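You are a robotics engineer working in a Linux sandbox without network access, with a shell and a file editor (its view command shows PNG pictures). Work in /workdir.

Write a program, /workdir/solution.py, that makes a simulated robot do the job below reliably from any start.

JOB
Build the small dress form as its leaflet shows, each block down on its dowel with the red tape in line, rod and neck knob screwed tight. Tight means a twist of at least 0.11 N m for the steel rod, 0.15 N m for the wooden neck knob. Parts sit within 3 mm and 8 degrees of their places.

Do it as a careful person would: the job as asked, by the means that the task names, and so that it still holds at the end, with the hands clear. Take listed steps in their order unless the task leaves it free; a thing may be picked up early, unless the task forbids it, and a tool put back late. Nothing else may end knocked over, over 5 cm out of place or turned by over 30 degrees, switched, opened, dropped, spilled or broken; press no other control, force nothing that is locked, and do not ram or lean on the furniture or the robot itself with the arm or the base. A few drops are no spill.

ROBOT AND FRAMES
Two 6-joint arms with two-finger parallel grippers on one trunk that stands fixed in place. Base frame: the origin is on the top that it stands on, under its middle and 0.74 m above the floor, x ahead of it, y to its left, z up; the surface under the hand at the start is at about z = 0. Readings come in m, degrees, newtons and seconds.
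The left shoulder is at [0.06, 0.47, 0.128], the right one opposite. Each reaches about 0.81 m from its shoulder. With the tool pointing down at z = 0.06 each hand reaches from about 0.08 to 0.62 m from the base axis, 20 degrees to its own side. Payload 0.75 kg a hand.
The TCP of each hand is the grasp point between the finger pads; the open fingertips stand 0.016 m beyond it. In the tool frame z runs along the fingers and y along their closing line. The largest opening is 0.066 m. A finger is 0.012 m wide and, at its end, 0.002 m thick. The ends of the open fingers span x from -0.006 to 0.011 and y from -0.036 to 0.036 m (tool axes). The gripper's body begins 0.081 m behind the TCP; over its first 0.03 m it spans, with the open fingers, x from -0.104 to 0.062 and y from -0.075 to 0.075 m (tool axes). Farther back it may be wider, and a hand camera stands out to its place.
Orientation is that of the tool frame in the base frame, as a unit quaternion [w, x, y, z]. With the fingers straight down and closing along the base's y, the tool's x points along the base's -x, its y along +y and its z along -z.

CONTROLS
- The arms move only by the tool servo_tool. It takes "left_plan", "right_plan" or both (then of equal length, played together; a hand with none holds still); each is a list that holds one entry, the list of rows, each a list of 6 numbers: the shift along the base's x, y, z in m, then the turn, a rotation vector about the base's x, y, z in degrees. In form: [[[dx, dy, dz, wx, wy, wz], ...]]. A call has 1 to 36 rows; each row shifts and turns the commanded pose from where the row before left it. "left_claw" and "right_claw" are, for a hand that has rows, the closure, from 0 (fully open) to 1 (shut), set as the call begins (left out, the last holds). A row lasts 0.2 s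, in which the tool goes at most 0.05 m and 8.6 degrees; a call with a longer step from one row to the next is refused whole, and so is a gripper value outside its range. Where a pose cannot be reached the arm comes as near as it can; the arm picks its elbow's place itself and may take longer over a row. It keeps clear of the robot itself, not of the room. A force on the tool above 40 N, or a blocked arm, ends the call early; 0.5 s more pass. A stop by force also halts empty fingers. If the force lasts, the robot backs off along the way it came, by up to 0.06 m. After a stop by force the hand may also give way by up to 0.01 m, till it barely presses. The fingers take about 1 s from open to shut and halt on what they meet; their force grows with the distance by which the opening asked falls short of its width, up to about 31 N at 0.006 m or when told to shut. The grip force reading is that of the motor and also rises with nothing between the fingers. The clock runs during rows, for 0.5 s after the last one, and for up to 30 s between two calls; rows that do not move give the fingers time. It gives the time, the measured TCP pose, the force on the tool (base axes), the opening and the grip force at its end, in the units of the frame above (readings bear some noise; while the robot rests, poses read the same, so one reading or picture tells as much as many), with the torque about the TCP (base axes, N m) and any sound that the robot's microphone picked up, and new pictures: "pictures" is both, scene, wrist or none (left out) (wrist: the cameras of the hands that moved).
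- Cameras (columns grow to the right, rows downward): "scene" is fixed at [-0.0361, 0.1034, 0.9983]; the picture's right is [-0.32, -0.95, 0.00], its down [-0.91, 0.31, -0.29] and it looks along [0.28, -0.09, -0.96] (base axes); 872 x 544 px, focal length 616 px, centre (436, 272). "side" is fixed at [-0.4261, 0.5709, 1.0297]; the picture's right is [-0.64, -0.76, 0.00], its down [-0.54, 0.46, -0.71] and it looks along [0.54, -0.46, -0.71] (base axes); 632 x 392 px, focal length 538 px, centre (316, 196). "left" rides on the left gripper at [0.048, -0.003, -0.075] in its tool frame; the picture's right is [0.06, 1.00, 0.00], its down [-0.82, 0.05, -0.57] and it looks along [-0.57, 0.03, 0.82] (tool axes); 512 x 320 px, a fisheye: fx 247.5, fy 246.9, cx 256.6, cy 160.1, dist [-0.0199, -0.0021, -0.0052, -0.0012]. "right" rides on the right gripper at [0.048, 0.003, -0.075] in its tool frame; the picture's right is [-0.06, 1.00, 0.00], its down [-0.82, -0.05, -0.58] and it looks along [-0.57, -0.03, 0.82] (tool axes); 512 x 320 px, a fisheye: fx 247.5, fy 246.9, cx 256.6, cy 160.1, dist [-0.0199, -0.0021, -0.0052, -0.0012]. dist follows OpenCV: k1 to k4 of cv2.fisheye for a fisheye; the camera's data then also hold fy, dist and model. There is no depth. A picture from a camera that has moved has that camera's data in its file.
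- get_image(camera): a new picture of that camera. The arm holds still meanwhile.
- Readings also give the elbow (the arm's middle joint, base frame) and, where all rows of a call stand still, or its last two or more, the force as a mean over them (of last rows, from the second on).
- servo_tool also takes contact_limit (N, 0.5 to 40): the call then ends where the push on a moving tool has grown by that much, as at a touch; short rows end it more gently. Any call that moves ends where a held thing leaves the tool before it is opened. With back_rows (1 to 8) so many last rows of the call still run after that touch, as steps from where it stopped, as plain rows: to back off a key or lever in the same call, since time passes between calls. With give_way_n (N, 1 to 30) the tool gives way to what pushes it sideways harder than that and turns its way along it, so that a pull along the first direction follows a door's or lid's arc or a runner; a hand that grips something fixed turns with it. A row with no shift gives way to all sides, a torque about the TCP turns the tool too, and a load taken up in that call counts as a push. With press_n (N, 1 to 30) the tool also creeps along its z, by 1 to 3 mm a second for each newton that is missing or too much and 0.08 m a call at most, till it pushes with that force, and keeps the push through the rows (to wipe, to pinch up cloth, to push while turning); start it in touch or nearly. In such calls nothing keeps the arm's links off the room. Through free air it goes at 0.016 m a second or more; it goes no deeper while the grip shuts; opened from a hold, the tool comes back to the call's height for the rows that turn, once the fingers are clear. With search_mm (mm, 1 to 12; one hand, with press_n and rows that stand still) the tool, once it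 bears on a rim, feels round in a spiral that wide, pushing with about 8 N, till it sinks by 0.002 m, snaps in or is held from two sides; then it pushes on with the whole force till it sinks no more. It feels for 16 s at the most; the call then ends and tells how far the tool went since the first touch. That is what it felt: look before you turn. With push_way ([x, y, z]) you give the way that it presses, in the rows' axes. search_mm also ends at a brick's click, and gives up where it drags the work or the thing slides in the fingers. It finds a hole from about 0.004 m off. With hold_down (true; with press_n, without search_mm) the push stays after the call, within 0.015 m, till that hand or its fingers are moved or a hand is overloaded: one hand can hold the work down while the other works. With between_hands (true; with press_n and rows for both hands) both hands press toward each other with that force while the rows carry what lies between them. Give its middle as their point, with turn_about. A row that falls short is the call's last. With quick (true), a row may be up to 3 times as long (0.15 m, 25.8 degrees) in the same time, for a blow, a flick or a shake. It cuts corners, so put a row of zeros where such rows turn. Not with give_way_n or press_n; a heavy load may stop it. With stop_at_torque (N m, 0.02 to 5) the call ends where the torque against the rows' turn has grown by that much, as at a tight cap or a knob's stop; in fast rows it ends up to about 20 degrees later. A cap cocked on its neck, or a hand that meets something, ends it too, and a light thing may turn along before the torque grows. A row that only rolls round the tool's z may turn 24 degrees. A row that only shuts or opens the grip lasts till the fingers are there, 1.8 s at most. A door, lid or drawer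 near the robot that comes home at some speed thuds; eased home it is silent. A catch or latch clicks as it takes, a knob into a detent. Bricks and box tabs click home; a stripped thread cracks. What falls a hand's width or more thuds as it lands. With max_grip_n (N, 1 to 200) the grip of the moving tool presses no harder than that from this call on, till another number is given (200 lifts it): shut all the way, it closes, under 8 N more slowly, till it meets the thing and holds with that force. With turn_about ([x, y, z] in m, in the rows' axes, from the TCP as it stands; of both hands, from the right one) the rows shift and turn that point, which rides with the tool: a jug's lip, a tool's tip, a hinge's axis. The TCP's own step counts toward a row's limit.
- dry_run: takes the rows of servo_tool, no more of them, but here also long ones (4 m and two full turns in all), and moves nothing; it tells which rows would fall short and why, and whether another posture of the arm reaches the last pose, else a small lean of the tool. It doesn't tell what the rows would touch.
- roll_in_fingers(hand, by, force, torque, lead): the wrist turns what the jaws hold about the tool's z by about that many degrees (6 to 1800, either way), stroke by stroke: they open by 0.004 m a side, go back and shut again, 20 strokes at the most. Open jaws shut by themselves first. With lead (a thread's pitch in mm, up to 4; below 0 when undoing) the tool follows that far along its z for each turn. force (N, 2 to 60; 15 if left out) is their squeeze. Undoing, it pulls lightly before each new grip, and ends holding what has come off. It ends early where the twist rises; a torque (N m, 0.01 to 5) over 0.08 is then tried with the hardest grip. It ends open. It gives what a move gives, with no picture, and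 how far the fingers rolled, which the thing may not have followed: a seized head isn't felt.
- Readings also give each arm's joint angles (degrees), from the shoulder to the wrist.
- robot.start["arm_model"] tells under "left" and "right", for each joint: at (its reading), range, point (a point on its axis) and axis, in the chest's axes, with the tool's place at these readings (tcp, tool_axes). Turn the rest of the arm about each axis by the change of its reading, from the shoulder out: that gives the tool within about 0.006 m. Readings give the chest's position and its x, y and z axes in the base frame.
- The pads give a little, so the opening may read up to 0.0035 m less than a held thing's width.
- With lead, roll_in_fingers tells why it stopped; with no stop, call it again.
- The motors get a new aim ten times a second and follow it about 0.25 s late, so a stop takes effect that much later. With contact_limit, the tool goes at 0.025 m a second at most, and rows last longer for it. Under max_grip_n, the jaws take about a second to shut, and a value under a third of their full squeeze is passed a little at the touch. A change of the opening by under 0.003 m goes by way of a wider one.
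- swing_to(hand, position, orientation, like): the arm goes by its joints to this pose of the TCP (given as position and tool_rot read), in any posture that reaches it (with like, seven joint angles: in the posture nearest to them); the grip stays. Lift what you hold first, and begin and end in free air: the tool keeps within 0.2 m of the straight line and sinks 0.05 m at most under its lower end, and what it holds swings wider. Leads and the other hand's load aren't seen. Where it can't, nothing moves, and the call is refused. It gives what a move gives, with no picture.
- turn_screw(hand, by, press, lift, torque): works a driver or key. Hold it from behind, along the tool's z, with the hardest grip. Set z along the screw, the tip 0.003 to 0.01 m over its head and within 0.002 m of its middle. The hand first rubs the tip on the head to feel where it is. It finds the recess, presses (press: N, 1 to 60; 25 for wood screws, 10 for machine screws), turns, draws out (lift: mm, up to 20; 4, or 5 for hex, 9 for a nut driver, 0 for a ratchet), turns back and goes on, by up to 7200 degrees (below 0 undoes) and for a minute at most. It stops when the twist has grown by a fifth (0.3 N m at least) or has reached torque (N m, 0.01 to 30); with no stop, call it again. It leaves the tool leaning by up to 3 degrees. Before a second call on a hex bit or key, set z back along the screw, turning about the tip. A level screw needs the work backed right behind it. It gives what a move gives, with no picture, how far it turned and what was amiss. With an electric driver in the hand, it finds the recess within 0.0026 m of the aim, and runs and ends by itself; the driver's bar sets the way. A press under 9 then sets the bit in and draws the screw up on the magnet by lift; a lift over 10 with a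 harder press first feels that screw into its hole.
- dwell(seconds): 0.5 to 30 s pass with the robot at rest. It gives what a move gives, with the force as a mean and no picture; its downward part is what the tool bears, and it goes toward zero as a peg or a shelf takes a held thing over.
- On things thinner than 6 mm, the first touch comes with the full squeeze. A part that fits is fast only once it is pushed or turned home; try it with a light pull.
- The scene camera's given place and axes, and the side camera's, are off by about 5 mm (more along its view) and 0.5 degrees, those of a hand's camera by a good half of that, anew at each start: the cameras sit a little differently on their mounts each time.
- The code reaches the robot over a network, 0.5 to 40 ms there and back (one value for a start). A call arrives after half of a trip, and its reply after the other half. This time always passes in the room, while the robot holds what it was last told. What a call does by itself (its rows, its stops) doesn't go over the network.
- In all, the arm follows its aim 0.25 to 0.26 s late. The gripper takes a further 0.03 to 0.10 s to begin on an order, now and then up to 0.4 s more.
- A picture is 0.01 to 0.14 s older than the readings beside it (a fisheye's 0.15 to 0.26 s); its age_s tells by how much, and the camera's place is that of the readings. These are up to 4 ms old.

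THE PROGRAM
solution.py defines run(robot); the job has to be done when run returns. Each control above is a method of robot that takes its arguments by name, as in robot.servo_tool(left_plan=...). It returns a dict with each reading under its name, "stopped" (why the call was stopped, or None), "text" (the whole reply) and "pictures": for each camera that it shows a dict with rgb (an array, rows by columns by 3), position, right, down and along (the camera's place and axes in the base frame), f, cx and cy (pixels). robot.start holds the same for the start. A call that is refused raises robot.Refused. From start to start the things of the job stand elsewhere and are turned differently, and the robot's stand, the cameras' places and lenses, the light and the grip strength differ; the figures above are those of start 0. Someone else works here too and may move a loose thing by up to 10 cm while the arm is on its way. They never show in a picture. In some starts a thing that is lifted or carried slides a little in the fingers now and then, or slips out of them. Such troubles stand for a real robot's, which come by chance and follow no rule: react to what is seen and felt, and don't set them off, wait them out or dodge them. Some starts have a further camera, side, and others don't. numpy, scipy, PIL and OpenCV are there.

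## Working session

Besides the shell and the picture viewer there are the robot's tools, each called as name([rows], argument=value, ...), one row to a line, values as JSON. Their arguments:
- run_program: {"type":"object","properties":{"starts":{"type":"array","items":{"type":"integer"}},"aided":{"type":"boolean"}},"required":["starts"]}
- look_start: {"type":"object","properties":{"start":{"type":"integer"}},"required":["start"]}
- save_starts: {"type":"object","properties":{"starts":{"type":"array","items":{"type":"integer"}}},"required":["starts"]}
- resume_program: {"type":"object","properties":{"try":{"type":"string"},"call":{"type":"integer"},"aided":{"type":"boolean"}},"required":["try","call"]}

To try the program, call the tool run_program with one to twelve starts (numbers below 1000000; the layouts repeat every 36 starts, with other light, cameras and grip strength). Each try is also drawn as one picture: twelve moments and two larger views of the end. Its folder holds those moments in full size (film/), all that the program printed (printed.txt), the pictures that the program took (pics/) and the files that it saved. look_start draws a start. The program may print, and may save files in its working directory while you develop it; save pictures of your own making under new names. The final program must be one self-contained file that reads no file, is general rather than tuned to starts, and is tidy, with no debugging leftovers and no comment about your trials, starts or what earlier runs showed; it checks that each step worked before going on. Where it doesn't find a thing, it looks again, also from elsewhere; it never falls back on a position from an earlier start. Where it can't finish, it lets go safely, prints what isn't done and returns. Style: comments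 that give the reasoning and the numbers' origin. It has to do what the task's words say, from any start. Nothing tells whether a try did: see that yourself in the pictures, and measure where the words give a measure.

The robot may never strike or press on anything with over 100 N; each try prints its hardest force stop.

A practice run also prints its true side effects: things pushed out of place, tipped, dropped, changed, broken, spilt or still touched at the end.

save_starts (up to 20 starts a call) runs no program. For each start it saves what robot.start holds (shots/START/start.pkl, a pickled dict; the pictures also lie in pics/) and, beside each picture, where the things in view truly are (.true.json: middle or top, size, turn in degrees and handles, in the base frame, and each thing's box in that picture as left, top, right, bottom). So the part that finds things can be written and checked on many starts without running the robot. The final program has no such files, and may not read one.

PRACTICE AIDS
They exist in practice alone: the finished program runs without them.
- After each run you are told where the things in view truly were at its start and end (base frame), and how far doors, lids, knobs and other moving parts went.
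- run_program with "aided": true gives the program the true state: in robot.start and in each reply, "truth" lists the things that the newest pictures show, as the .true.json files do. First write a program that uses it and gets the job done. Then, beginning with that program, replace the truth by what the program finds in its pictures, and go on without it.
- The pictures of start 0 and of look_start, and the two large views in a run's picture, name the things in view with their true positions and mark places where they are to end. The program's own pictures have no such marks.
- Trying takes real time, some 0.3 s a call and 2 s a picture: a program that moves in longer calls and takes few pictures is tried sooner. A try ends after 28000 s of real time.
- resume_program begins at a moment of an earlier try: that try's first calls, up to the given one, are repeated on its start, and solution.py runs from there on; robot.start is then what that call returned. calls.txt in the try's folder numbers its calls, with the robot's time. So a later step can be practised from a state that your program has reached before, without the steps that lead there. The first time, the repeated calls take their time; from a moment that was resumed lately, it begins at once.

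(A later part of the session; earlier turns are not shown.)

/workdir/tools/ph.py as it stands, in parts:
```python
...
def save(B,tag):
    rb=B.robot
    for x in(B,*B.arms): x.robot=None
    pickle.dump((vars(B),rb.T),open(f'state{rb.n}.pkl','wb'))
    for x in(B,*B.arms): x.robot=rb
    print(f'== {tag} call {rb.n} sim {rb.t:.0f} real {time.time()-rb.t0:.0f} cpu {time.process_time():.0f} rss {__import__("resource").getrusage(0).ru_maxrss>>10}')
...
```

run_program(starts=[108,109,111,116,117,118,119,120,135,140,141,142])

```text
start 108: the program ran to its end; ended at 1548 s after 943 calls; force stops 0; side effects: none; picture: runs/029_start108/film.png
truly, at the start (base frame, m): dress form foot middle [0.28, -0.038, 0.017], turned 119.0 degrees; turned wooden riser middle [0.219, -0.362, 0.016], turned 57.0 degrees; hip block middle [0.376, 0.145, 0.035], turned -84.0 degrees; high hip block middle [0.13, 0.154, 0.02], turned 83.0 degrees; waist block middle [0.23, 0.251, 0.034], turned 48.0 degrees; bust block middle [0.347, 0.303, 0.039], turned -58.0 degrees; shoulder block middle [0.289, 0.143, 0.031], turned -87.0 degrees; neck piece middle [0.157, -0.251, 0.009], turned 31.0 degrees; steel rod middle [0.361, -0.317, 0.149], turned 87.0 degrees; wooden neck knob middle [0.283, -0.364, 0.015], turned -55.0 degrees; dress form leaflet middle [0.525, -0.045, 0.133], turned -90.0 degrees; block board middle [0.29, 0.205, 0.006], turned -90.0 degrees; stem board middle [0.294, -0.264, 0.012], turned -93.0 degrees; green t-shirt middle [0.533, 0.304, 0.029], its own corners (two of the hem, then the upper outer ends) [[0.552, 0.352, 0.002], [0.547, 0.286, 0.001], [0.553, 0.218, 0.001], [0.495, 0.369, 0.001]], the middle of its top edge [0.518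, 0.249, 0.022], 20% lying open; orange t-shirt middle [0.544, -0.393, 0.029], its own corners (two of the hem, then the upper outer ends) [[0.524, -0.441, 0.002], [0.529, -0.376, 0.001], [0.523, -0.308, 0.001], [0.581, -0.459, 0.001]], the middle of its top edge [0.558, -0.339, 0.022], 20% lying open; thread stand base middle [0.425, -0.045, 0.638], turned -90.0 degrees
truly, at the end (base frame, m): dress form foot middle [0.24, -0.101, 0.017], turned 115.0 degrees; turned wooden riser middle [0.24, -0.101, 0.063], turned -126.0 degrees; hip block middle [0.241, -0.099, 0.102], turned -50.0 degrees; high hip block middle [0.24, -0.1, 0.137], turned -48.0 degrees; waist block middle [0.239, -0.102, 0.17], turned -49.0 degrees; bust block middle [0.238, -0.103, 0.21], turned -53.0 degrees; shoulder block middle [0.239, -0.102, 0.248], turned -50.0 degrees; neck piece middle [0.24, -0.101, 0.276], turned -140.0 degrees; steel rod middle [0.24, -0.101, 0.159], turned -168.0 degrees; wooden neck knob middle [0.24, -0.101, 0.299], turned 67.0 degrees; folded blue t-shirt middle [0.505, -0.365, 0.63], turned -91.0 degrees; folded yellow t-shirt middle [0.495, -0.369, 0.651], turned -89.0 degrees; purple shorts middle [0.364, 0.584, 0.022], its own corners (two of the hem, then the upper outer ends) [[0.341, 0.528, 0.002], [0.347, 0.637, 0.001], [0.37, 0.631, 0.015], [0.392, 0.624, 0.001]], the middle of its top edge [0.349, 0.67, 0.024], 29% lying open; orange t-shirt middle [0.544, -0.393, 0.029], its own corners (two of the hem, then the upper outer ends) [[0.524, -0.441, 0.002], [0.529, -0.376, 0.001], [0.523, -0.308, 0.001], [0.581, -0.459, 0.001]], the middle of its top edge [0.558, -0.339, 0.022], 20% lying open; green t-shirt middle [0.533, 0.304, 0.029], its own corners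 (two of the hem, then the upper outer ends) [[0.552, 0.352, 0.002], [0.547, 0.286, 0.001], [0.553, 0.218, 0.001], [0.495, 0.369, 0.001]], the middle of its top edge [0.518, 0.249, 0.022], 20% lying open; stem board middle [0.294, -0.264, 0.012], turned -93.0 degrees
The rod is tightened with 0.23 N m.
neck piece, attempt 1: the right arm stopped: stopped in row 8 (right hand): the held thing left the tool; the commanded pose is now the measured one
The neck knob is tightened with 0.23 N m.
The dress form is built.

start 109: the program ran to its end; ended at 1458 s after 834 calls; force stops 1, the hardest at 46 N; side effects: none; picture: runs/029_start109/film.png
truly, at the start (base frame, m): dress form foot middle [0.263, 0.015, 0.017], turned 130.0 degrees; turned wooden riser middle [0.354, -0.325, 0.016], turned 138.0 degrees; hip block middle [0.376, 0.195, 0.035], turned -84.0 degrees; high hip block middle [0.25, 0.368, 0.032], turned 174.0 degrees; waist block middle [0.199, 0.249, 0.034], turned 89.0 degrees; bust block middle [0.372, 0.396, 0.034], turned 92.0 degrees; shoulder block middle [0.289, 0.193, 0.031], turned -87.0 degrees; neck piece middle [0.383, -0.19, 0.021], turned -73.0 degrees; steel rod middle [0.36, -0.265, 0.149], turned 90.0 degrees; wooden neck knob middle [0.274, -0.294, 0.027], turned 95.0 degrees; dress form leaflet middle [0.528, 0.007, 0.133], turned -90.0 degrees; stem board middle [0.29, -0.215, 0.012], turned -90.0 degrees; block board middle [0.29, 0.255, 0.006], turned -90.0 degrees; folded brown shorts middle [0.482, 0.331, 0.627], turned -91.0 degrees; folded teal shorts middle [0.485, 0.328, 0.643], turned -89.0 degrees; thread stand base middle [0.425, 0.005, 0.638], turned -90.0 degrees
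truly, at the end (base frame, m): dress form foot middle [0.191, -0.066, 0.017], turned 123.0 degrees; turned wooden riser middle [0.192, -0.065, 0.063], turned -158.0 degrees; hip block middle [0.193, -0.067, 0.102], turned -121.0 degrees; high hip block middle [0.193, -0.067, 0.137], turned -121.0 degrees; waist block middle [0.191, -0.066, 0.171], turned -121.0 degrees; bust block middle [0.188, -0.064, 0.211], turned -120.0 degrees; shoulder block middle [0.265, -0.202, 0.031], turned -179.0 degrees; neck piece middle [0.383, -0.19, 0.021], turned -73.0 degrees; steel rod middle [0.191, -0.066, 0.159], turned -109.0 degrees; wooden neck knob middle [0.274, -0.294, 0.027], turned 95.0 degrees; folded brown shorts middle [0.482, 0.331, 0.627], turned -91.0 degrees; folded blue t-shirt middle [0.505, -0.316, 0.63], turned -91.0 degrees; folded teal shorts middle [0.485, 0.328, 0.643], turned -89.0 degrees; folded yellow t-shirt middle [0.495, -0.32, 0.651], turned -89.0 degrees; green t-shirt middle [0.533, 0.354, 0.029], its own corners (two of the hem, then the upper outer ends) [[0.553, 0.402, 0.002], [0.547, 0.336, 0.001], [0.553, 0.268, 0.001], [0.495, 0.419, 0.001]], the middle of its top edge [0.518, 0.299, 0.022], 20% lying open; orange t-shirt middle [0.543, -0.344, 0.029], its own corners (two of the hem, then the upper outer ends) [[0.523, -0.392, 0.002], [0.529, -0.326, 0.001], [0.523, -0.258, 0.001], [0.581, -0.409, 0.001]], the middle of its top edge [0.558, -0.289, 0.022], 20% lying open
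The rod is tightened with 0.21 N m.
shoulder block, attempt 1: the left arm stopped: stopped in row 10 (left hand): the held thing left the tool; the commanded pose is now the measured one
shoulder block, attempt 2: the left arm stopped: stopped in row 1 (left hand): the force on the tool passed its limit at 46 N (the readings are from after the stop); the commanded pose is now the measured one
shoulder block, attempt 3: the shoulder block is not where it was expected
shoulder block, attempt 4: the fingers are 0 mm apart instead of 38 mm
shoulder block, attempt 5: the shoulder block is not where it was expected
shoulder block, attempt 6: the right arm stopped: stopped in row 4 (right hand): the held thing left the tool; the commanded pose is now the measured one
shoulder block, attempt 7: the fingers are 10 mm apart instead of 38 mm
Not done: shoulder block, neck piece, neck knob (7 attempts at the shoulder block failed).

start 111: the program ran to its end; ended at 1373 s after 851 calls; force stops 0; side effects: none; picture: runs/029_start111/film.png
truly, at the start (base frame, m): dress form foot middle [0.254, 0.004, 0.017], turned 164.0 degrees; turned wooden riser middle [0.158, -0.114, 0.016], turned -77.0 degrees; hip block middle [0.302, 0.164, 0.035], turned 12.0 degrees; high hip block middle [0.206, 0.308, 0.032], turned -178.0 degrees; waist block middle [0.095, 0.271, 0.029], turned -5.0 degrees; bust block middle [0.322, 0.319, 0.039], turned -94.0 degrees; shoulder block middle [0.152, 0.179, 0.031], turned 176.0 degrees; neck piece middle [0.083, -0.278, 0.009], turned 140.0 degrees; steel rod middle [0.31, -0.265, 0.149], turned 90.0 degrees; wooden neck knob middle [0.119, -0.185, 0.015], turned -133.0 degrees; dress form leaflet middle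 [0.478, 0.016, 0.133], turned -92.0 degrees; stem board middle [0.24, -0.215, 0.012], turned -90.0 degrees; block board middle [0.239, 0.256, 0.006], turned -90.0 degrees; orange t-shirt middle [0.493, -0.344, 0.029], its own corners (two of the hem, then the upper outer ends) [[0.473, -0.392, 0.002], [0.479, -0.326, 0.001], [0.473, -0.258, 0.001], [0.531, -0.409, 0.001]], the middle of its top edge [0.508, -0.289, 0.022], 20% lying open; green t-shirt middle [0.483, 0.354, 0.029], its own corners (two of the hem, then the upper outer ends) [[0.503, 0.402, 0.002], [0.497, 0.336, 0.001], [0.503, 0.268, 0.001], [0.445, 0.419, 0.001]], the middle of its top edge [0.468, 0.299, 0.022], 20% lying open
truly, at the end (base frame, m): dress form foot middle [0.23, -0.066, 0.017], turned 153.0 degrees; turned wooden riser middle [0.23, -0.066, 0.063], turned 41.0 degrees; hip block middle [0.23, -0.066, 0.102], turned 64.0 degrees; high hip block middle [0.229, -0.066, 0.137], turned 62.0 degrees; waist block middle [0.231, -0.066, 0.17], turned 63.0 degrees; bust block middle [0.233, -0.068, 0.21], turned 63.0 degrees; shoulder block middle [0.232, -0.067, 0.248], turned 63.0 degrees; neck piece middle [0.231, -0.066, 0.276], turned -173.0 degrees; steel rod middle [0.23, -0.066, 0.159], turned -76.0 degrees; wooden neck knob middle [0.23, -0.066, 0.299], turned 44.0 degrees; green t-shirt middle [0.483, 0.354, 0.029], its own corners (two of the hem, then the upper outer ends) [[0.503, 0.402, 0.002], [0.497, 0.336, 0.001], [0.503, 0.268, 0.001], [0.445, 0.419, 0.001]], the middle of its top edge [0.468, 0.299, 0.022], 20% lying open; orange t-shirt middle [0.493, -0.344, 0.029], its own corners (two of the hem, then the upper outer ends) [[0.473, -0.392, 0.002], [0.479, -0.326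, 0.001], [0.473, -0.258, 0.001], [0.531, -0.409, 0.001]], the middle of its top edge [0.508, -0.289, 0.022], 20% lying open; purple shorts middle [0.315, 0.634, 0.022], its own corners (two of the hem, then the upper outer ends) [[0.292, 0.578, 0.002], [0.297, 0.687, 0.001], [0.32, 0.681, 0.015], [0.342, 0.673, 0.001]], the middle of its top edge [0.299, 0.72, 0.024], 29% lying open
The rod is tightened with 0.29 N m.
The neck knob is tightened with 0.28 N m.
The dress form is built.

start 116: the program ran to its end; ended at 1302 s after 797 calls; force stops 0; side effects: none; picture: runs/029_start116/film.png
truly, at the start (base frame, m): dress form foot middle [0.192, -0.075, 0.017], turned -122.0 degrees; turned wooden riser middle [0.337, -0.227, 0.028], turned 88.0 degrees; hip block middle [0.314, 0.142, 0.035], turned -87.0 degrees; high hip block middle [0.175, 0.347, 0.028], turned 149.0 degrees; waist block middle [0.135, 0.236, 0.034], turned -16.0 degrees; bust block middle [0.346, 0.344, 0.034], turned -89.0 degrees; shoulder block middle [0.164, 0.079, 0.028], turned -168.0 degrees; neck piece middle [0.213, -0.33, 0.021], turned 107.0 degrees; steel rod middle [0.31, -0.315, 0.149], turned 90.0 degrees; wooden neck knob middle [0.074, -0.242, 0.015], turned -2.0 degrees; block board middle [0.231, 0.206, 0.006], turned -93.0 degrees; dress form leaflet middle [0.483, -0.041, 0.133], turned -91.0 degrees; stem board middle [0.24, -0.265, 0.012], turned -90.0 degrees; green t-shirt middle [0.483, 0.304, 0.029], its own corners (two of the hem, then the upper outer ends) [[0.503, 0.352, 0.002], [0.497, 0.286, 0.001], [0.503, 0.218, 0.001], [0.445, 0.369, 0.001]], the middle of its top edge [0.468, 0.249, 0.022], 20% lying open; orange t-shirt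 middle [0.493, -0.394, 0.029], its own corners (two of the hem, then the upper outer ends) [[0.473, -0.442, 0.002], [0.479, -0.376, 0.001], [0.473, -0.308, 0.001], [0.531, -0.459, 0.001]], the middle of its top edge [0.508, -0.339, 0.022], 20% lying open; thread stand base middle [0.375, -0.045, 0.638], turned -90.0 degrees
truly, at the end (base frame, m): dress form foot middle [0.192, -0.079, 0.017], turned -127.0 degrees; turned wooden riser middle [0.192, -0.079, 0.063], turned -141.0 degrees; hip block middle [0.193, -0.08, 0.102], turned -125.0 degrees; high hip block middle [0.193, -0.08, 0.137], turned -126.0 degrees; waist block middle [0.192, -0.078, 0.17], turned -125.0 degrees; bust block middle [0.189, -0.077, 0.21], turned -125.0 degrees; shoulder block middle [0.191, -0.078, 0.248], turned -124.0 degrees; neck piece middle [0.192, -0.078, 0.276], turned 88.0 degrees; steel rod middle [0.192, -0.079, 0.159], turned -51.0 degrees; wooden neck knob middle [0.192, -0.079, 0.299], turned 163.0 degrees; folded blue t-shirt middle [0.455, -0.366, 0.63], turned -91.0 degrees; folded yellow t-shirt middle [0.445, -0.37, 0.651], turned -89.0 degrees; folded brown shorts middle [0.432, 0.281, 0.627], turned -91.0 degrees; folded teal shorts middle [0.435, 0.278, 0.643], turned -89.0 degrees; orange t-shirt middle [0.493, -0.394, 0.029], its own corners (two of the hem, then the upper outer ends) [[0.473, -0.442, 0.002], [0.479, -0.376, 0.001], [0.473, -0.308, 0.001], [0.531, -0.459, 0.001]], the middle of its top edge [0.508, -0.339, 0.022], 20% lying open; green t-shirt middle [0.483, 0.304, 0.029], its own corners (two of the hem, then the upper outer ends) [[0.503, 0.352, 0.002], [0.497, 0.286, 0.001], [0.503, 0.218, 0.001], [0.445, 0.369, 0.001]], the middle of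 its top edge [0.468, 0.249, 0.022], 20% lying open
The rod is tightened with 0.24 N m.
The neck knob is tightened with 0.24 N m.
The dress form is built.

start 117: the program ran to its end; ended at 1381 s after 817 calls; force stops 0; side effects: none; picture: runs/029_start117/film.png
truly, at the start (base frame, m): dress form foot middle [0.171, -0.137, 0.017], turned -90.0 degrees; turned wooden riser middle [0.268, -0.402, 0.028], turned -35.0 degrees; hip block middle [0.325, 0.06, 0.035], turned -84.0 degrees; high hip block middle [0.096, 0.114, 0.028], turned 136.0 degrees; waist block middle [0.326, -0.065, 0.022], turned -93.0 degrees; bust block middle [0.331, 0.197, 0.039], turned -81.0 degrees; shoulder block middle [0.214, 0.144, 0.031], turned -77.0 degrees; neck piece middle [0.055, -0.223, 0.009], turned 175.0 degrees; steel rod middle [0.326, -0.393, 0.149], turned 89.0 degrees; wooden neck knob middle [0.313, -0.144, 0.015], turned 125.0 degrees; block board middle [0.238, 0.119, 0.006], turned -90.0 degrees; orange t-shirt middle [0.493, -0.494, 0.029], its own corners (two of the hem, then the upper outer ends) [[0.473, -0.542, 0.002], [0.479, -0.476, 0.001], [0.473, -0.408, 0.001], [0.531, -0.559, 0.001]], the middle of its top edge [0.508, -0.439, 0.022], 20% lying open; stem board middle [0.257, -0.341, 0.012], turned -91.0 degrees; dress form leaflet middle [0.475, -0.145, 0.133], turned -90.0 degrees; green t-shirt middle [0.483, 0.204, 0.029], its own corners (two of the hem, then the upper outer ends) [[0.503, 0.252, 0.002], [0.497, 0.186, 0.001], [0.503, 0.118, 0.001], [0.445, 0.269, 0.001]], the middle of its top edge [0.468, 0.149, 0.022], 20% lying open
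truly, at the end (base frame, m): dress form foot middle [0.171, -0.136, 0.017], turned -91.0 degrees; turned wooden riser middle [0.171, -0.136, 0.063], turned 150.0 degrees; hip block middle [0.173, -0.137, 0.102], turned -110.0 degrees; high hip block middle [0.173, -0.137, 0.137], turned -111.0 degrees; waist block middle [0.171, -0.137, 0.17], turned -111.0 degrees; bust block middle [0.168, -0.135, 0.21], turned -111.0 degrees; shoulder block middle [0.17, -0.135, 0.248], turned -111.0 degrees; neck piece middle [0.171, -0.136, 0.276], turned -74.0 degrees; steel rod middle [0.171, -0.136, 0.159], turned -50.0 degrees; wooden neck knob middle [0.171, -0.136, 0.299], turned -37.0 degrees; orange t-shirt middle [0.493, -0.494, 0.029], its own corners (two of the hem, then the upper outer ends) [[0.473, -0.542, 0.002], [0.479, -0.476, 0.001], [0.473, -0.408, 0.001], [0.531, -0.559, 0.001]], the middle of its top edge [0.508, -0.439, 0.022], 20% lying open; purple shorts middle [0.315, 0.484, 0.022], its own corners (two of the hem, then the upper outer ends) [[0.292, 0.428, 0.002], [0.297, 0.537, 0.001], [0.32, 0.531, 0.015], [0.342, 0.523, 0.001]], the middle of its top edge [0.299, 0.57, 0.024], 29% lying open; stem board middle [0.257, -0.341, 0.012], turned -91.0 degrees; dress form leaflet middle [0.475, -0.145, 0.133], turned -90.0 degrees; green t-shirt middle [0.483, 0.204, 0.029], its own corners (two of the hem, then the upper outer ends) [[0.503, 0.252, 0.002], [0.497, 0.186, 0.001], [0.503, 0.118, 0.001], [0.445, 0.269, 0.001]], the middle of its top edge [0.468, 0.149, 0.022], 20% lying open
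The rod is tightened with 0.23 N m.
hip block, attempt 1: the hip block is not where it was expected
The neck knob is tightened with 0.22 N m.
The dress form is built.

start 118: the program ran to its end; ended at 1453 s after 885 calls; force stops 0; side effects: none; picture: runs/029_start118/film.png
truly, at the start (base frame, m): dress form foot middle [0.254, -0.004, 0.017], turned -4.0 degrees; turned wooden riser middle [0.089, -0.293, 0.016], turned 147.0 degrees; hip block middle [0.326, 0.195, 0.035], turned -84.0 degrees; high hip block middle [0.231, 0.28, 0.032], turned -83.0 degrees; waist block middle [0.105, 0.261, 0.03], turned 156.0 degrees; bust block middle [0.323, 0.317, 0.039], turned -94.0 degrees; shoulder block middle [0.201, 0.126, 0.029], turned 154.0 degrees; neck piece middle [0.261, -0.116, 0.009], turned -10.0 degrees; steel rod middle [0.31, -0.265, 0.149], turned 90.0 degrees; wooden neck knob middle [0.232, -0.283, 0.027], turned 104.0 degrees; dress form leaflet middle [0.475, 0.005, 0.133], turned -90.0 degrees; stem board middle [0.24, -0.215, 0.012], turned -90.0 degrees; block board middle [0.24, 0.255, 0.006], turned -90.0 degrees; green t-shirt middle [0.482, 0.354, 0.029], its own corners (two of the hem, then the upper outer ends) [[0.502, 0.402, 0.002], [0.497, 0.336, 0.001], [0.503, 0.268, 0.001], [0.445, 0.419, 0.001]], the middle of its top edge [0.468, 0.299, 0.022], 20% lying open; orange t-shirt middle [0.493, -0.343, 0.029], its own corners (two of the hem, then the upper outer ends) [[0.474, -0.391, 0.002], [0.479, -0.326, 0.001], [0.473, -0.258, 0.001], [0.531, -0.409, 0.001]], the middle of its top edge [0.508, -0.289, 0.022], 20% lying open
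truly, at the end (base frame, m): dress form foot middle [0.189, -0.063, 0.017], turned -11.0 degrees; turned wooden riser middle [0.189, -0.063, 0.063], turned 116.0 degrees; hip block middle [0.188, -0.063, 0.102], turned 57.0 degrees; high hip block middle [0.188, -0.063, 0.137], turned 58.0 degrees; waist block middle [0.19, -0.064, 0.17], turned 57.0 degrees; bust block middle [0.192, -0.066, 0.21], turned 56.0 degrees; shoulder block middle [0.19, -0.064, 0.248], turned 57.0 degrees; neck piece middle [0.189, -0.063, 0.276], turned -88.0 degrees; steel rod middle [0.189, -0.063, 0.159], turned -56.0 degrees; wooden neck knob middle [0.189, -0.063, 0.299], turned -147.0 degrees; green t-shirt middle [0.482, 0.354, 0.029], its own corners (two of the hem, then the upper outer ends) [[0.502, 0.402, 0.002], [0.497, 0.336, 0.001], [0.503, 0.268, 0.001], [0.445, 0.419, 0.001]], the middle of its top edge [0.468, 0.299, 0.022], 20% lying open; orange t-shirt middle [0.493, -0.343, 0.029], its own corners (two of the hem, then the upper outer ends) [[0.474, -0.391, 0.002], [0.479, -0.326, 0.001], [0.473, -0.258, 0.001], [0.531, -0.409, 0.001]], the middle of its top edge [0.508, -0.289, 0.022], 20% lying open; purple shorts middle [0.314, 0.634, 0.022], its own corners (two of the hem, then the upper outer ends) [[0.291, 0.578, 0.002], [0.297, 0.687, 0.001], [0.32, 0.681, 0.015], [0.342, 0.674, 0.001]], the middle of its top edge [0.299, 0.72, 0.024], 29% lying open
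The rod is tightened with 0.20 N m.
The neck knob is tightened with 0.23 N m.
The dress form is built.

start 119: the program ran to its end; ended at 1351 s after 843 calls; force stops 0; side effects: none; picture: runs/029_start119/film.png
truly, at the start (base frame, m): dress form foot middle [0.17, -0.008, 0.017], turned 60.0 degrees; turned wooden riser middle [0.323, -0.028, 0.016], turned -77.0 degrees; hip block middle [0.326, 0.195, 0.035], turned -84.0 degrees; high hip block middle [0.226, 0.223, 0.032], turned 130.0 degrees; waist block middle [0.323, 0.096, 0.022], turned -86.0 degrees; bust block middle [0.332, 0.405, 0.027], turned -169.0 degrees; shoulder block middle [0.075, 0.229, 0.019], turned -43.0 degrees; neck piece middle [0.103, -0.129, 0.009], turned -9.0 degrees; steel rod middle [0.31, -0.265, 0.149], turned 90.0 degrees; wooden neck knob middle [0.077, -0.19, 0.015], turned 27.0 degrees; dress form leaflet middle [0.475, 0.005, 0.133], turned -90.0 degrees; stem board middle [0.24, -0.215, 0.012], turned -90.0 degrees; block board middle [0.24, 0.255, 0.006], turned -90.0 degrees; orange t-shirt middle [0.493, -0.343, 0.029], its own corners (two of the hem, then the upper outer ends) [[0.474, -0.391, 0.002], [0.479, -0.326, 0.001], [0.473, -0.258, 0.001], [0.531, -0.409, 0.001]], the middle of its top edge [0.508, -0.289, 0.022], 20% lying open; green t-shirt middle [0.482, 0.354, 0.029], its own corners (two of the hem, then the upper outer ends) [[0.502, 0.402, 0.002], [0.497, 0.336, 0.001], [0.503, 0.268, 0.001], [0.445, 0.419, 0.001]], the middle of its top edge [0.468, 0.299, 0.022], 20% lying open
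truly, at the end (base frame, m): dress form foot middle [0.172, -0.053, 0.017], turned 67.0 degrees; turned wooden riser middle [0.171, -0.053, 0.063], turned 177.0 degrees; hip block middle [0.173, -0.054, 0.102], turned -127.0 degrees; high hip block middle [0.173, -0.054, 0.137], turned -127.0 degrees; waist block middle [0.172, -0.053, 0.17], turned -126.0 degrees; bust block middle [0.169, -0.051, 0.21], turned -126.0 degrees; shoulder block middle [0.171, -0.052, 0.248], turned -128.0 degrees; neck piece middle [0.172, -0.053, 0.276], turned 42.0 degrees; steel rod middle [0.172, -0.053, 0.159], turned -13.0 degrees; wooden neck knob middle [0.172, -0.053, 0.299], turned -144.0 degrees; orange t-shirt middle [0.493, -0.343, 0.029], its own corners (two of the hem, then the upper outer ends) [[0.474, -0.391, 0.002], [0.479, -0.326, 0.001], [0.473, -0.258, 0.001], [0.531, -0.409, 0.001]], the middle of its top edge [0.508, -0.289, 0.022], 20% lying open; green t-shirt middle [0.482, 0.354, 0.029], its own corners (two of the hem, then the upper outer ends) [[0.502, 0.402, 0.002], [0.497, 0.336, 0.001], [0.503, 0.268, 0.001], [0.445, 0.419, 0.001]], the middle of its top edge [0.468, 0.299, 0.022], 20% lying open; purple shorts middle [0.314, 0.634, 0.022], its own corners (two of the hem, then the upper outer ends) [[0.291, 0.578, 0.002], [0.297, 0.687, 0.001], [0.32, 0.681, 0.015], [0.342, 0.674, 0.001]], the middle of its top edge [0.299, 0.72, 0.024], 29% lying open
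The rod is tightened with 0.23 N m.
The neck knob is tightened with 0.27 N m.
The dress form is built.

start 120: the program ran to its end; ended at 1590 s after 944 calls; force stops 0; side effects: none; picture: runs/029_start120/film.png
truly, at the start (base frame, m): dress form foot middle [0.249, -0.033, 0.017], turned -91.0 degrees; turned wooden riser middle [0.283, 0.107, 0.016], turned -19.0 degrees; hip block middle [0.326, 0.195, 0.035], turned -84.0 degrees; high hip block middle [0.191, 0.329, 0.032], turned -98.0 degrees; waist block middle [0.086, 0.228, 0.028], turned -7.0 degrees; bust block middle [0.323, 0.317, 0.039], turned -94.0 degrees; shoulder block middle [0.213, 0.2, 0.031], turned 38.0 degrees; neck piece middle [0.117, -0.142, 0.009], turned 31.0 degrees; steel rod middle [0.325, -0.251, 0.149], turned 88.0 degrees; wooden neck knob middle [0.225, -0.328, 0.015], turned -29.0 degrees; dress form leaflet middle [0.475, 0.005, 0.133], turned -90.0 degrees; stem board middle [0.257, -0.199, 0.012], turned -92.0 degrees; block board middle [0.24, 0.255, 0.006], turned -90.0 degrees; green t-shirt middle [0.483, 0.354, 0.029], its own corners (two of the hem, then the upper outer ends) [[0.503, 0.402, 0.002], [0.497, 0.336, 0.001], [0.503, 0.268, 0.001], [0.445, 0.419, 0.001]], the middle of its top edge [0.468, 0.299, 0.022], 20% lying open; folded brown shorts middle [0.432, 0.331, 0.627], turned -91.0 degrees; folded teal shorts middle [0.435, 0.328, 0.643], turned -89.0 degrees
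truly, at the end (base frame, m): dress form foot middle [0.17, 0.067, 0.017], turned -91.0 degrees; turned wooden riser middle [0.169, 0.068, 0.063], turned 16.0 degrees; hip block middle [0.168, 0.068, 0.102], turned 56.0 degrees; high hip block middle [0.168, 0.068, 0.137], turned 56.0 degrees; waist block middle [0.17, 0.067, 0.17], turned 56.0 degrees; bust block middle [0.172, 0.065, 0.21], turned 56.0 degrees; shoulder block middle [0.17, 0.067, 0.248], turned 56.0 degrees; neck piece middle [0.17, 0.068, 0.276], turned 131.0 degrees; steel rod middle [0.17, 0.067, 0.159], turned 10.0 degrees; wooden neck knob middle [0.17, 0.067, 0.299], turned -171.0 degrees; folded brown shorts middle [0.432, 0.331, 0.627], turned -91.0 degrees; folded teal shorts middle [0.435, 0.328, 0.643], turned -89.0 degrees; red tape gun middle [0.44, 0.661, 0.649], turned -90.0 degrees; green t-shirt middle [0.483, 0.354, 0.029], its own corners (two of the hem, then the upper outer ends) [[0.503, 0.402, 0.002], [0.497, 0.336, 0.001], [0.503, 0.268, 0.001], [0.445, 0.419, 0.001]], the middle of its top edge [0.468, 0.299, 0.022], 20% lying open; orange t-shirt middle [0.493, -0.344, 0.029], its own corners (two of the hem, then the upper outer ends) [[0.473, -0.392, 0.002], [0.479, -0.326, 0.001], [0.473, -0.258, 0.001], [0.531, -0.409, 0.001]], the middle of its top edge [0.508, -0.289, 0.022], 20% lying open; purple shorts middle [0.315, 0.634, 0.022], its own corners (two of the hem, then the upper outer ends) [[0.292, 0.578, 0.002], [0.297, 0.687, 0.001], [0.32, 0.681, 0.015], [0.342, 0.673, 0.001]], the middle of its top edge [0.299, 0.72, 0.024], 29% lying open
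rod, attempt 1: the rod has slid too far in the fingers
The rod is tightened with 0.19 N m.
riser, attempt 1: the riser is not where it was expected
The neck knob is tightened with 0.22 N m.
The dress form is built.

start 135: the program ran to its end; ended at 1462 s after 861 calls; force stops 0; side effects: none; picture: runs/029_start135/film.png
truly, at the start (base frame, m): dress form foot middle [0.36, -0.028, 0.017], turned -46.0 degrees; turned wooden riser middle [0.284, 0.102, 0.016], turned -90.0 degrees; hip block middle [0.426, 0.195, 0.035], turned -84.0 degrees; high hip block middle [0.27, 0.347, 0.032], turned 44.0 degrees; waist block middle [0.33, 0.233, 0.034], turned -34.0 degrees; bust block middle [0.382, 0.406, 0.027], turned 48.0 degrees; shoulder block middle [0.157, 0.193, 0.019], turned -173.0 degrees; neck piece middle [0.179, -0.156, 0.009], turned -173.0 degrees; steel rod middle [0.399, -0.267, 0.149], turned 91.0 degrees; wooden neck knob middle [0.331, -0.218, 0.027], turned -137.0 degrees; block board middle [0.34, 0.255, 0.006], turned -90.0 degrees; stem board middle [0.329, -0.218, 0.012], turned -89.0 degrees; dress form leaflet middle [0.575, 0.005, 0.133], turned -90.0 degrees; green t-shirt middle [0.582, 0.354, 0.029], its own corners (two of the hem, then the upper outer ends) [[0.602, 0.402, 0.002], [0.597, 0.336, 0.001], [0.603, 0.268, 0.001], [0.545, 0.419, 0.001]], the middle of its top edge [0.568, 0.299, 0.022], 20% lying open; thread stand base middle [0.475, 0.005, 0.638], turned -90.0 degrees; orange t-shirt middle [0.593, -0.343, 0.029], its own corners (two of the hem, then the upper outer ends) [[0.574, -0.391, 0.002], [0.579, -0.326, 0.001], [0.573, -0.258, 0.001], [0.631, -0.409, 0.001]], the middle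 of its top edge [0.608, -0.289, 0.022], 20% lying open
truly, at the end (base frame, m): dress form foot middle [0.198, -0.076, 0.017], turned -57.0 degrees; turned wooden riser middle [0.198, -0.075, 0.063], turned -65.0 degrees; hip block middle [0.199, -0.077, 0.102], turned -124.0 degrees; high hip block middle [0.199, -0.077, 0.137], turned -124.0 degrees; waist block middle [0.198, -0.076, 0.17], turned -125.0 degrees; bust block middle [0.195, -0.073, 0.21], turned -124.0 degrees; shoulder block middle [0.197, -0.075, 0.248], turned -124.0 degrees; neck piece middle [0.198, -0.076, 0.276], turned -145.0 degrees; steel rod middle [0.198, -0.076, 0.159], turned -53.0 degrees; wooden neck knob middle [0.198, -0.076, 0.299], turned -135.0 degrees; folded brown shorts middle [0.532, 0.331, 0.627], turned -91.0 degrees; folded teal shorts middle [0.535, 0.329, 0.643], turned -89.0 degrees; folded blue t-shirt middle [0.555, -0.315, 0.63], turned -91.0 degrees; folded yellow t-shirt middle [0.545, -0.319, 0.651], turned -89.0 degrees; purple shorts middle [0.414, 0.634, 0.022], its own corners (two of the hem, then the upper outer ends) [[0.391, 0.578, 0.002], [0.397, 0.687, 0.001], [0.42, 0.681, 0.015], [0.442, 0.674, 0.001]], the middle of its top edge [0.399, 0.72, 0.024], 29% lying open; green t-shirt middle [0.582, 0.354, 0.029], its own corners (two of the hem, then the upper outer ends) [[0.602, 0.402, 0.002], [0.597, 0.336, 0.001], [0.603, 0.268, 0.001], [0.545, 0.419, 0.001]], the middle of its top edge [0.568, 0.299, 0.022], 20% lying open
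The rod is tightened with 0.23 N m.
bust block, attempt 1: the left arm stopped: stopped in row 8 (left hand): the held thing left the tool; the commanded pose is now the measured one
The neck knob is tightened with 0.25 N m.
The dress form is built.

start 140: the program ran to its end; ended at 1378 s after 855 calls; force stops 0; side effects: none; picture: runs/029_start140/film.png
truly, at the start (base frame, m): dress form foot middle [0.231, -0.027, 0.017], turned -75.0 degrees; turned wooden riser middle [0.159, -0.29, 0.016], turned -112.0 degrees; hip block middle [0.376, 0.195, 0.035], turned -84.0 degrees; high hip block middle [0.235, 0.33, 0.032], turned -31.0 degrees; waist block middle [0.202, 0.225, 0.034], turned 110.0 degrees; bust block middle [0.373, 0.317, 0.039], turned -94.0 degrees; shoulder block middle [0.289, 0.193, 0.031], turned -87.0 degrees; neck piece middle [0.287, -0.215, 0.021], turned -60.0 degrees; steel rod middle [0.352, -0.269, 0.149], turned 89.0 degrees; wooden neck knob middle [0.353, 0.038, 0.015], turned 35.0 degrees; stem board middle [0.282, -0.218, 0.012], turned -91.0 degrees; block board middle [0.29, 0.255, 0.006], turned -90.0 degrees; dress form leaflet middle [0.531, 0.01, 0.133], turned -89.0 degrees; green t-shirt middle [0.532, 0.354, 0.029], its own corners (two of the hem, then the upper outer ends) [[0.552, 0.402, 0.002], [0.547, 0.336, 0.001], [0.553, 0.268, 0.001], [0.495, 0.419, 0.001]], the middle of its top edge [0.518, 0.299, 0.022], 20% lying open; orange t-shirt middle [0.543, -0.343, 0.029], its own corners (two of the hem, then the upper outer ends) [[0.524, -0.391, 0.002], [0.529, -0.326, 0.001], [0.523, -0.258, 0.001], [0.581, -0.409, 0.001]], the middle of its top edge [0.558, -0.289, 0.022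], 20% lying open; thread stand base middle [0.425, 0.005, 0.638], turned -90.0 degrees
truly, at the end (base frame, m): dress form foot middle [0.184, -0.072, 0.017], turned -93.0 degrees; turned wooden riser middle [0.184, -0.072, 0.063], turned -154.0 degrees; hip block middle [0.185, -0.074, 0.102], turned -127.0 degrees; high hip block middle [0.185, -0.074, 0.137], turned -126.0 degrees; waist block middle [0.184, -0.073, 0.17], turned -128.0 degrees; bust block middle [0.181, -0.071, 0.21], turned -128.0 degrees; shoulder block middle [0.182, -0.072, 0.248], turned -128.0 degrees; neck piece middle [0.184, -0.072, 0.276], turned -99.0 degrees; steel rod middle [0.184, -0.072, 0.159], turned -81.0 degrees; wooden neck knob middle [0.184, -0.072, 0.299], turned -15.0 degrees; folded blue t-shirt middle [0.505, -0.315, 0.63], turned -91.0 degrees; folded yellow t-shirt middle [0.495, -0.319, 0.651], turned -89.0 degrees; green t-shirt middle [0.532, 0.354, 0.029], its own corners (two of the hem, then the upper outer ends) [[0.552, 0.402, 0.002], [0.547, 0.336, 0.001], [0.553, 0.268, 0.001], [0.495, 0.419, 0.001]], the middle of its top edge [0.518, 0.299, 0.022], 20% lying open; orange t-shirt middle [0.543, -0.343, 0.029], its own corners (two of the hem, then the upper outer ends) [[0.524, -0.391, 0.002], [0.529, -0.326, 0.001], [0.523, -0.258, 0.001], [0.581, -0.409, 0.001]], the middle of its top edge [0.558, -0.289, 0.022], 20% lying open; purple shorts middle [0.364, 0.634, 0.022], its own corners (two of the hem, then the upper outer ends) [[0.341, 0.578, 0.002], [0.347, 0.687, 0.001], [0.37, 0.681, 0.015], [0.392, 0.674, 0.001]], the middle of its top edge [0.349, 0.72, 0.024], 29% lying open; block board middle [0.29, 0.255, 0.006], turned -90.0 degrees
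The rod is tightened with 0.23 N m.
The neck knob is tightened with 0.26 N m.
The dress form is built.

start 141: the program ran to its end; ended at 1589 s after 935 calls; force stops 0; side effects: none; picture: runs/029_start141/film.png
truly, at the start (base frame, m): dress form foot middle [0.368, -0.042, 0.017], turned -162.0 degrees; turned wooden riser middle [0.238, -0.093, 0.016], turned 76.0 degrees; hip block middle [0.426, 0.199, 0.035], turned -81.0 degrees; high hip block middle [0.358, 0.362, 0.032], turned -70.0 degrees; waist block middle [0.251, 0.223, 0.034], turned 172.0 degrees; bust block middle [0.247, 0.359, 0.039], turned -75.0 degrees; shoulder block middle [0.299, 0.133, 0.031], turned -84.0 degrees; neck piece middle [0.313, -0.273, 0.021], turned -9.0 degrees; steel rod middle [0.41, -0.265, 0.149], turned 90.0 degrees; wooden neck knob middle [0.444, -0.353, 0.015], turned 131.0 degrees; block board middle [0.337, 0.254, 0.006], turned -87.0 degrees; stem board middle [0.34, -0.215, 0.012], turned -90.0 degrees; dress form leaflet middle [0.575, 0.005, 0.133], turned -90.0 degrees; green t-shirt middle [0.583, 0.354, 0.029], its own corners (two of the hem, then the upper outer ends) [[0.603, 0.402, 0.002], [0.597, 0.336, 0.001], [0.603, 0.268, 0.001], [0.545, 0.419, 0.001]], the middle of its top edge [0.568, 0.299, 0.022], 20% lying open; orange t-shirt middle [0.593, -0.344, 0.029], its own corners (two of the hem, then the upper outer ends) [[0.573, -0.392, 0.002], [0.579, -0.326, 0.001], [0.573, -0.258, 0.001], [0.631, -0.409, 0.001]], the middle of its top edge [0.608, -0.289, 0.022], 20% lying open; thread stand base middle [0.475, 0.005, 0.638], turned -90.0 degrees
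truly, at the end (base frame, m): dress form foot middle [0.175, 0.077, 0.017], turned -169.0 degrees; turned wooden riser middle [0.175, 0.077, 0.063], turned 68.0 degrees; hip block middle [0.176, 0.076, 0.102], turned -119.0 degrees; high hip block middle [0.176, 0.076, 0.137], turned -119.0 degrees; waist block middle [0.175, 0.077, 0.17], turned -119.0 degrees; bust block middle [0.172, 0.078, 0.21], turned -119.0 degrees; shoulder block middle [0.174, 0.077, 0.248], turned -119.0 degrees; neck piece middle [0.175, 0.077, 0.276], turned 108.0 degrees; steel rod middle [0.175, 0.077, 0.159], turned 55.0 degrees; wooden neck knob middle [0.175, 0.077, 0.299], turned -73.0 degrees; folded brown shorts middle [0.532, 0.331, 0.627], turned -91.0 degrees; folded teal shorts middle [0.535, 0.328, 0.643], turned -89.0 degrees; folded blue t-shirt middle [0.555, -0.316, 0.63], turned -91.0 degrees; folded yellow t-shirt middle [0.545, -0.32, 0.651], turned -89.0 degrees; purple shorts middle [0.415, 0.634, 0.022], its own corners (two of the hem, then the upper outer ends) [[0.392, 0.578, 0.002], [0.397, 0.687, 0.001], [0.42, 0.681, 0.015], [0.442, 0.673, 0.001]], the middle of its top edge [0.399, 0.72, 0.024], 29% lying open; green t-shirt middle [0.583, 0.354, 0.029], its own corners (two of the hem, then the upper outer ends) [[0.603, 0.402, 0.002], [0.597, 0.336, 0.001], [0.603, 0.268, 0.001], [0.545, 0.419, 0.001]], the middle of its top edge [0.568, 0.299, 0.022], 20% lying open
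The rod is tightened with 0.28 N m.
waist block, attempt 1: the waist block is not where it was expected
bust block, attempt 1: the left arm stopped: stopped in row 8 (left hand): the held thing left the tool; the commanded pose is now the measured one
The neck knob is tightened with 0.23 N m.
The dress form is built.

start 142: the program ran to its end; ended at 1810 s after 1051 calls; force stops 0; side effects: none; picture: runs/029_start142/film.png
truly, at the start (base frame, m): dress form foot middle [0.281, -0.004, 0.017], turned -86.0 degrees; turned wooden riser middle [0.238, -0.342, 0.016], turned -94.0 degrees; hip block middle [0.312, 0.146, 0.035], turned 100.0 degrees; high hip block middle [0.271, 0.387, 0.028], turned 133.0 degrees; waist block middle [0.426, 0.013, 0.022], turned -51.0 degrees; bust block middle [0.423, 0.313, 0.039], turned -94.0 degrees; shoulder block middle [0.203, 0.259, 0.027], turned -64.0 degrees; neck piece middle [0.288, -0.186, 0.021], turned -113.0 degrees; steel rod middle [0.423, -0.251, 0.149], turned 90.0 degrees; wooden neck knob middle [0.339, -0.321, 0.015], turned 164.0 degrees; stem board middle [0.353, -0.201, 0.012], turned -90.0 degrees; block board middle [0.34, 0.251, 0.006], turned -90.0 degrees; dress form leaflet middle [0.586, 0.003, 0.133], turned -90.0 degrees; green t-shirt middle [0.583, 0.354, 0.029], its own corners (two of the hem, then the upper outer ends) [[0.603, 0.402, 0.002], [0.597, 0.336, 0.001], [0.603, 0.268, 0.001], [0.545, 0.419, 0.001]], the middle of its top edge [0.568, 0.299, 0.022], 20% lying open; orange t-shirt middle [0.593, -0.344, 0.029], its own corners (two of the hem, then the upper outer ends) [[0.573, -0.392, 0.002], [0.579, -0.326, 0.001], [0.573, -0.258, 0.001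], [0.631, -0.409, 0.001]], the middle of its top edge [0.608, -0.289, 0.022], 20% lying open; thread stand base middle [0.475, 0.005, 0.638], turned -90.0 degrees
truly, at the end (base frame, m): dress form foot middle [0.192, -0.078, 0.017], turned -74.0 degrees; hip block middle [0.194, -0.08, 0.102], turned -122.0 degrees; high hip block middle [0.193, -0.079, 0.137], turned -123.0 degrees; waist block middle [0.193, -0.078, 0.17], turned -123.0 degrees; bust block middle [0.189, -0.076, 0.21], turned -122.0 degrees; shoulder block middle [0.191, -0.077, 0.248], turned -123.0 degrees; neck piece middle [0.192, -0.078, 0.276], turned -117.0 degrees; steel rod middle [0.192, -0.078, 0.159], turned -38.0 degrees; wooden neck knob middle [0.192, -0.078, 0.299], turned -29.0 degrees; folded blue t-shirt middle [0.555, -0.316, 0.63], turned -91.0 degrees; folded yellow t-shirt middle [0.545, -0.32, 0.651], turned -89.0 degrees; purple shorts middle [0.415, 0.634, 0.022], its own corners (two of the hem, then the upper outer ends) [[0.392, 0.578, 0.002], [0.397, 0.687, 0.001], [0.42, 0.681, 0.015], [0.442, 0.673, 0.001]], the middle of its top edge [0.399, 0.72, 0.024], 29% lying open; green t-shirt middle [0.583, 0.354, 0.029], its own corners (two of the hem, then the upper outer ends) [[0.603, 0.402, 0.002], [0.597, 0.336, 0.001], [0.603, 0.268, 0.001], [0.545, 0.419, 0.001]], the middle of its top edge [0.568, 0.299, 0.022], 20% lying open; orange t-shirt middle [0.593, -0.344, 0.029], its own corners (two of the hem, then the upper outer ends) [[0.573, -0.392, 0.002], [0.579, -0.326, 0.001], [0.573, -0.258, 0.001], [0.631, -0.409, 0.001]], the middle of its top edge [0.608, -0.289, 0.022], 20% lying open; block board middle [0.34, 0.251, 0.006], turned -90.0 degrees
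The rod is tightened with 0.26 N m.
hip block, attempt 1: the right arm stopped: stopped in row 19 (right hand): the held thing left the tool; the commanded pose is now the measured one
hip block, attempt 2: the left arm stopped: stopped in row 8 (left hand): the held thing left the tool; the commanded pose is now the measured one
waist block, attempt 1: the left arm stopped: stopped in row 9 (left hand): the held thing left the tool; the commanded pose is now the measured one
shoulder block, attempt 1: the left arm stopped: stopped in row 13 (left hand): the held thing left the tool; the commanded pose is now the measured one
shoulder block, attempt 2: the left arm stopped: stopped in row 15 (left hand): the held thing left the tool; the commanded pose is now the measured one
The neck knob is tightened with 0.24 N m.
The dress form is built.
```

```bash
cd /workdir; ls runs/029_start109/film; ls runs/029_start109/pics | grep png | tail -75 | tr '\n' ' '; cat > tools/sheet.py <<'EOF'
import sys,glob,os
from PIL import Image, ImageDraw
run,a,b=sys.argv[1],int(sys.argv[2]),int(sys.argv[3]);cols=int(sys.argv[4]) if len(sys.argv)>4 else 6
fs=[f for f in sorted(glob.glob(f'/workdir/runs/{run}/pics/*.png'),key=lambda f:int(os.path.basename(f).split('_')[0])) if a<=int(os.path.basename(f).split('_')[0])<=b]
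w=1920//cols;h=w*5//8
o=Image.new('RGB',(w*cols,h*((len(fs)+cols-1)//cols)))
for i,f in enumerate(fs):
    im=Image.open(f).convert('RGB').resize((w,h),Image.LANCZOS);d=ImageDraw.Draw(im);d.rectangle((0,0,62,12),fill='black');d.text((2,0),os.path.basename(f)[:-4],fill='yellow');o.paste(im,(i%cols*w,i//cols*h))
o.save('/tmp/sheet.png')
EOF
python3 tools/sheet.py 029_start109 690 1000 8
```

```text
00_0s.png
01_113s.png
02_274s.png
03_540s.png
04_699s.png
05_857s.png
06_1043s.png
07_1133s.png
08_1245s.png
09_1345s.png
10_1399s.png
11_1458s.png
568_right.png 571_right.png 583_left.png 584_scene.png 587_right.png 590_right.png 598_left.png 599_scene.png 612_scene.png 615_right.png 618_right.png 622_left.png 625_left.png 628_left.png 631_left.png 636_right.png 639_scene.png 643_left.png 644_scene.png 660_scene.png 664_left.png 665_scene.png 668_scene.png 671_right.png 674_right.png 678_left.png 681_left.png 684_left.png 687_left.png 691_right.png 694_scene.png 698_right.png 699_scene.png 718_scene.png 721_right.png 724_right.png 728_left.png 731_left.png 734_left.png 737_left.png 741_right.png 744_scene.png 748_right.png 749_scene.png 761_right.png 768_right.png 769_scene.png 773_right.png 774_scene.png 777_scene.png 780_right.png 783_right.png 787_left.png 791_right.png 794_right.png 797_right.png 800_right.png 803_scene.png 807_right.png 808_scene.png 815_right.png 822_right.png 823_scene.png 827_right.png 828_scene.png 835_right.png 842_right.png 843_scene.png 847_right.png 848_scene.png 857_scene.png 860_right.png 863_right.png 867_right.png 868_scene.png 
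```

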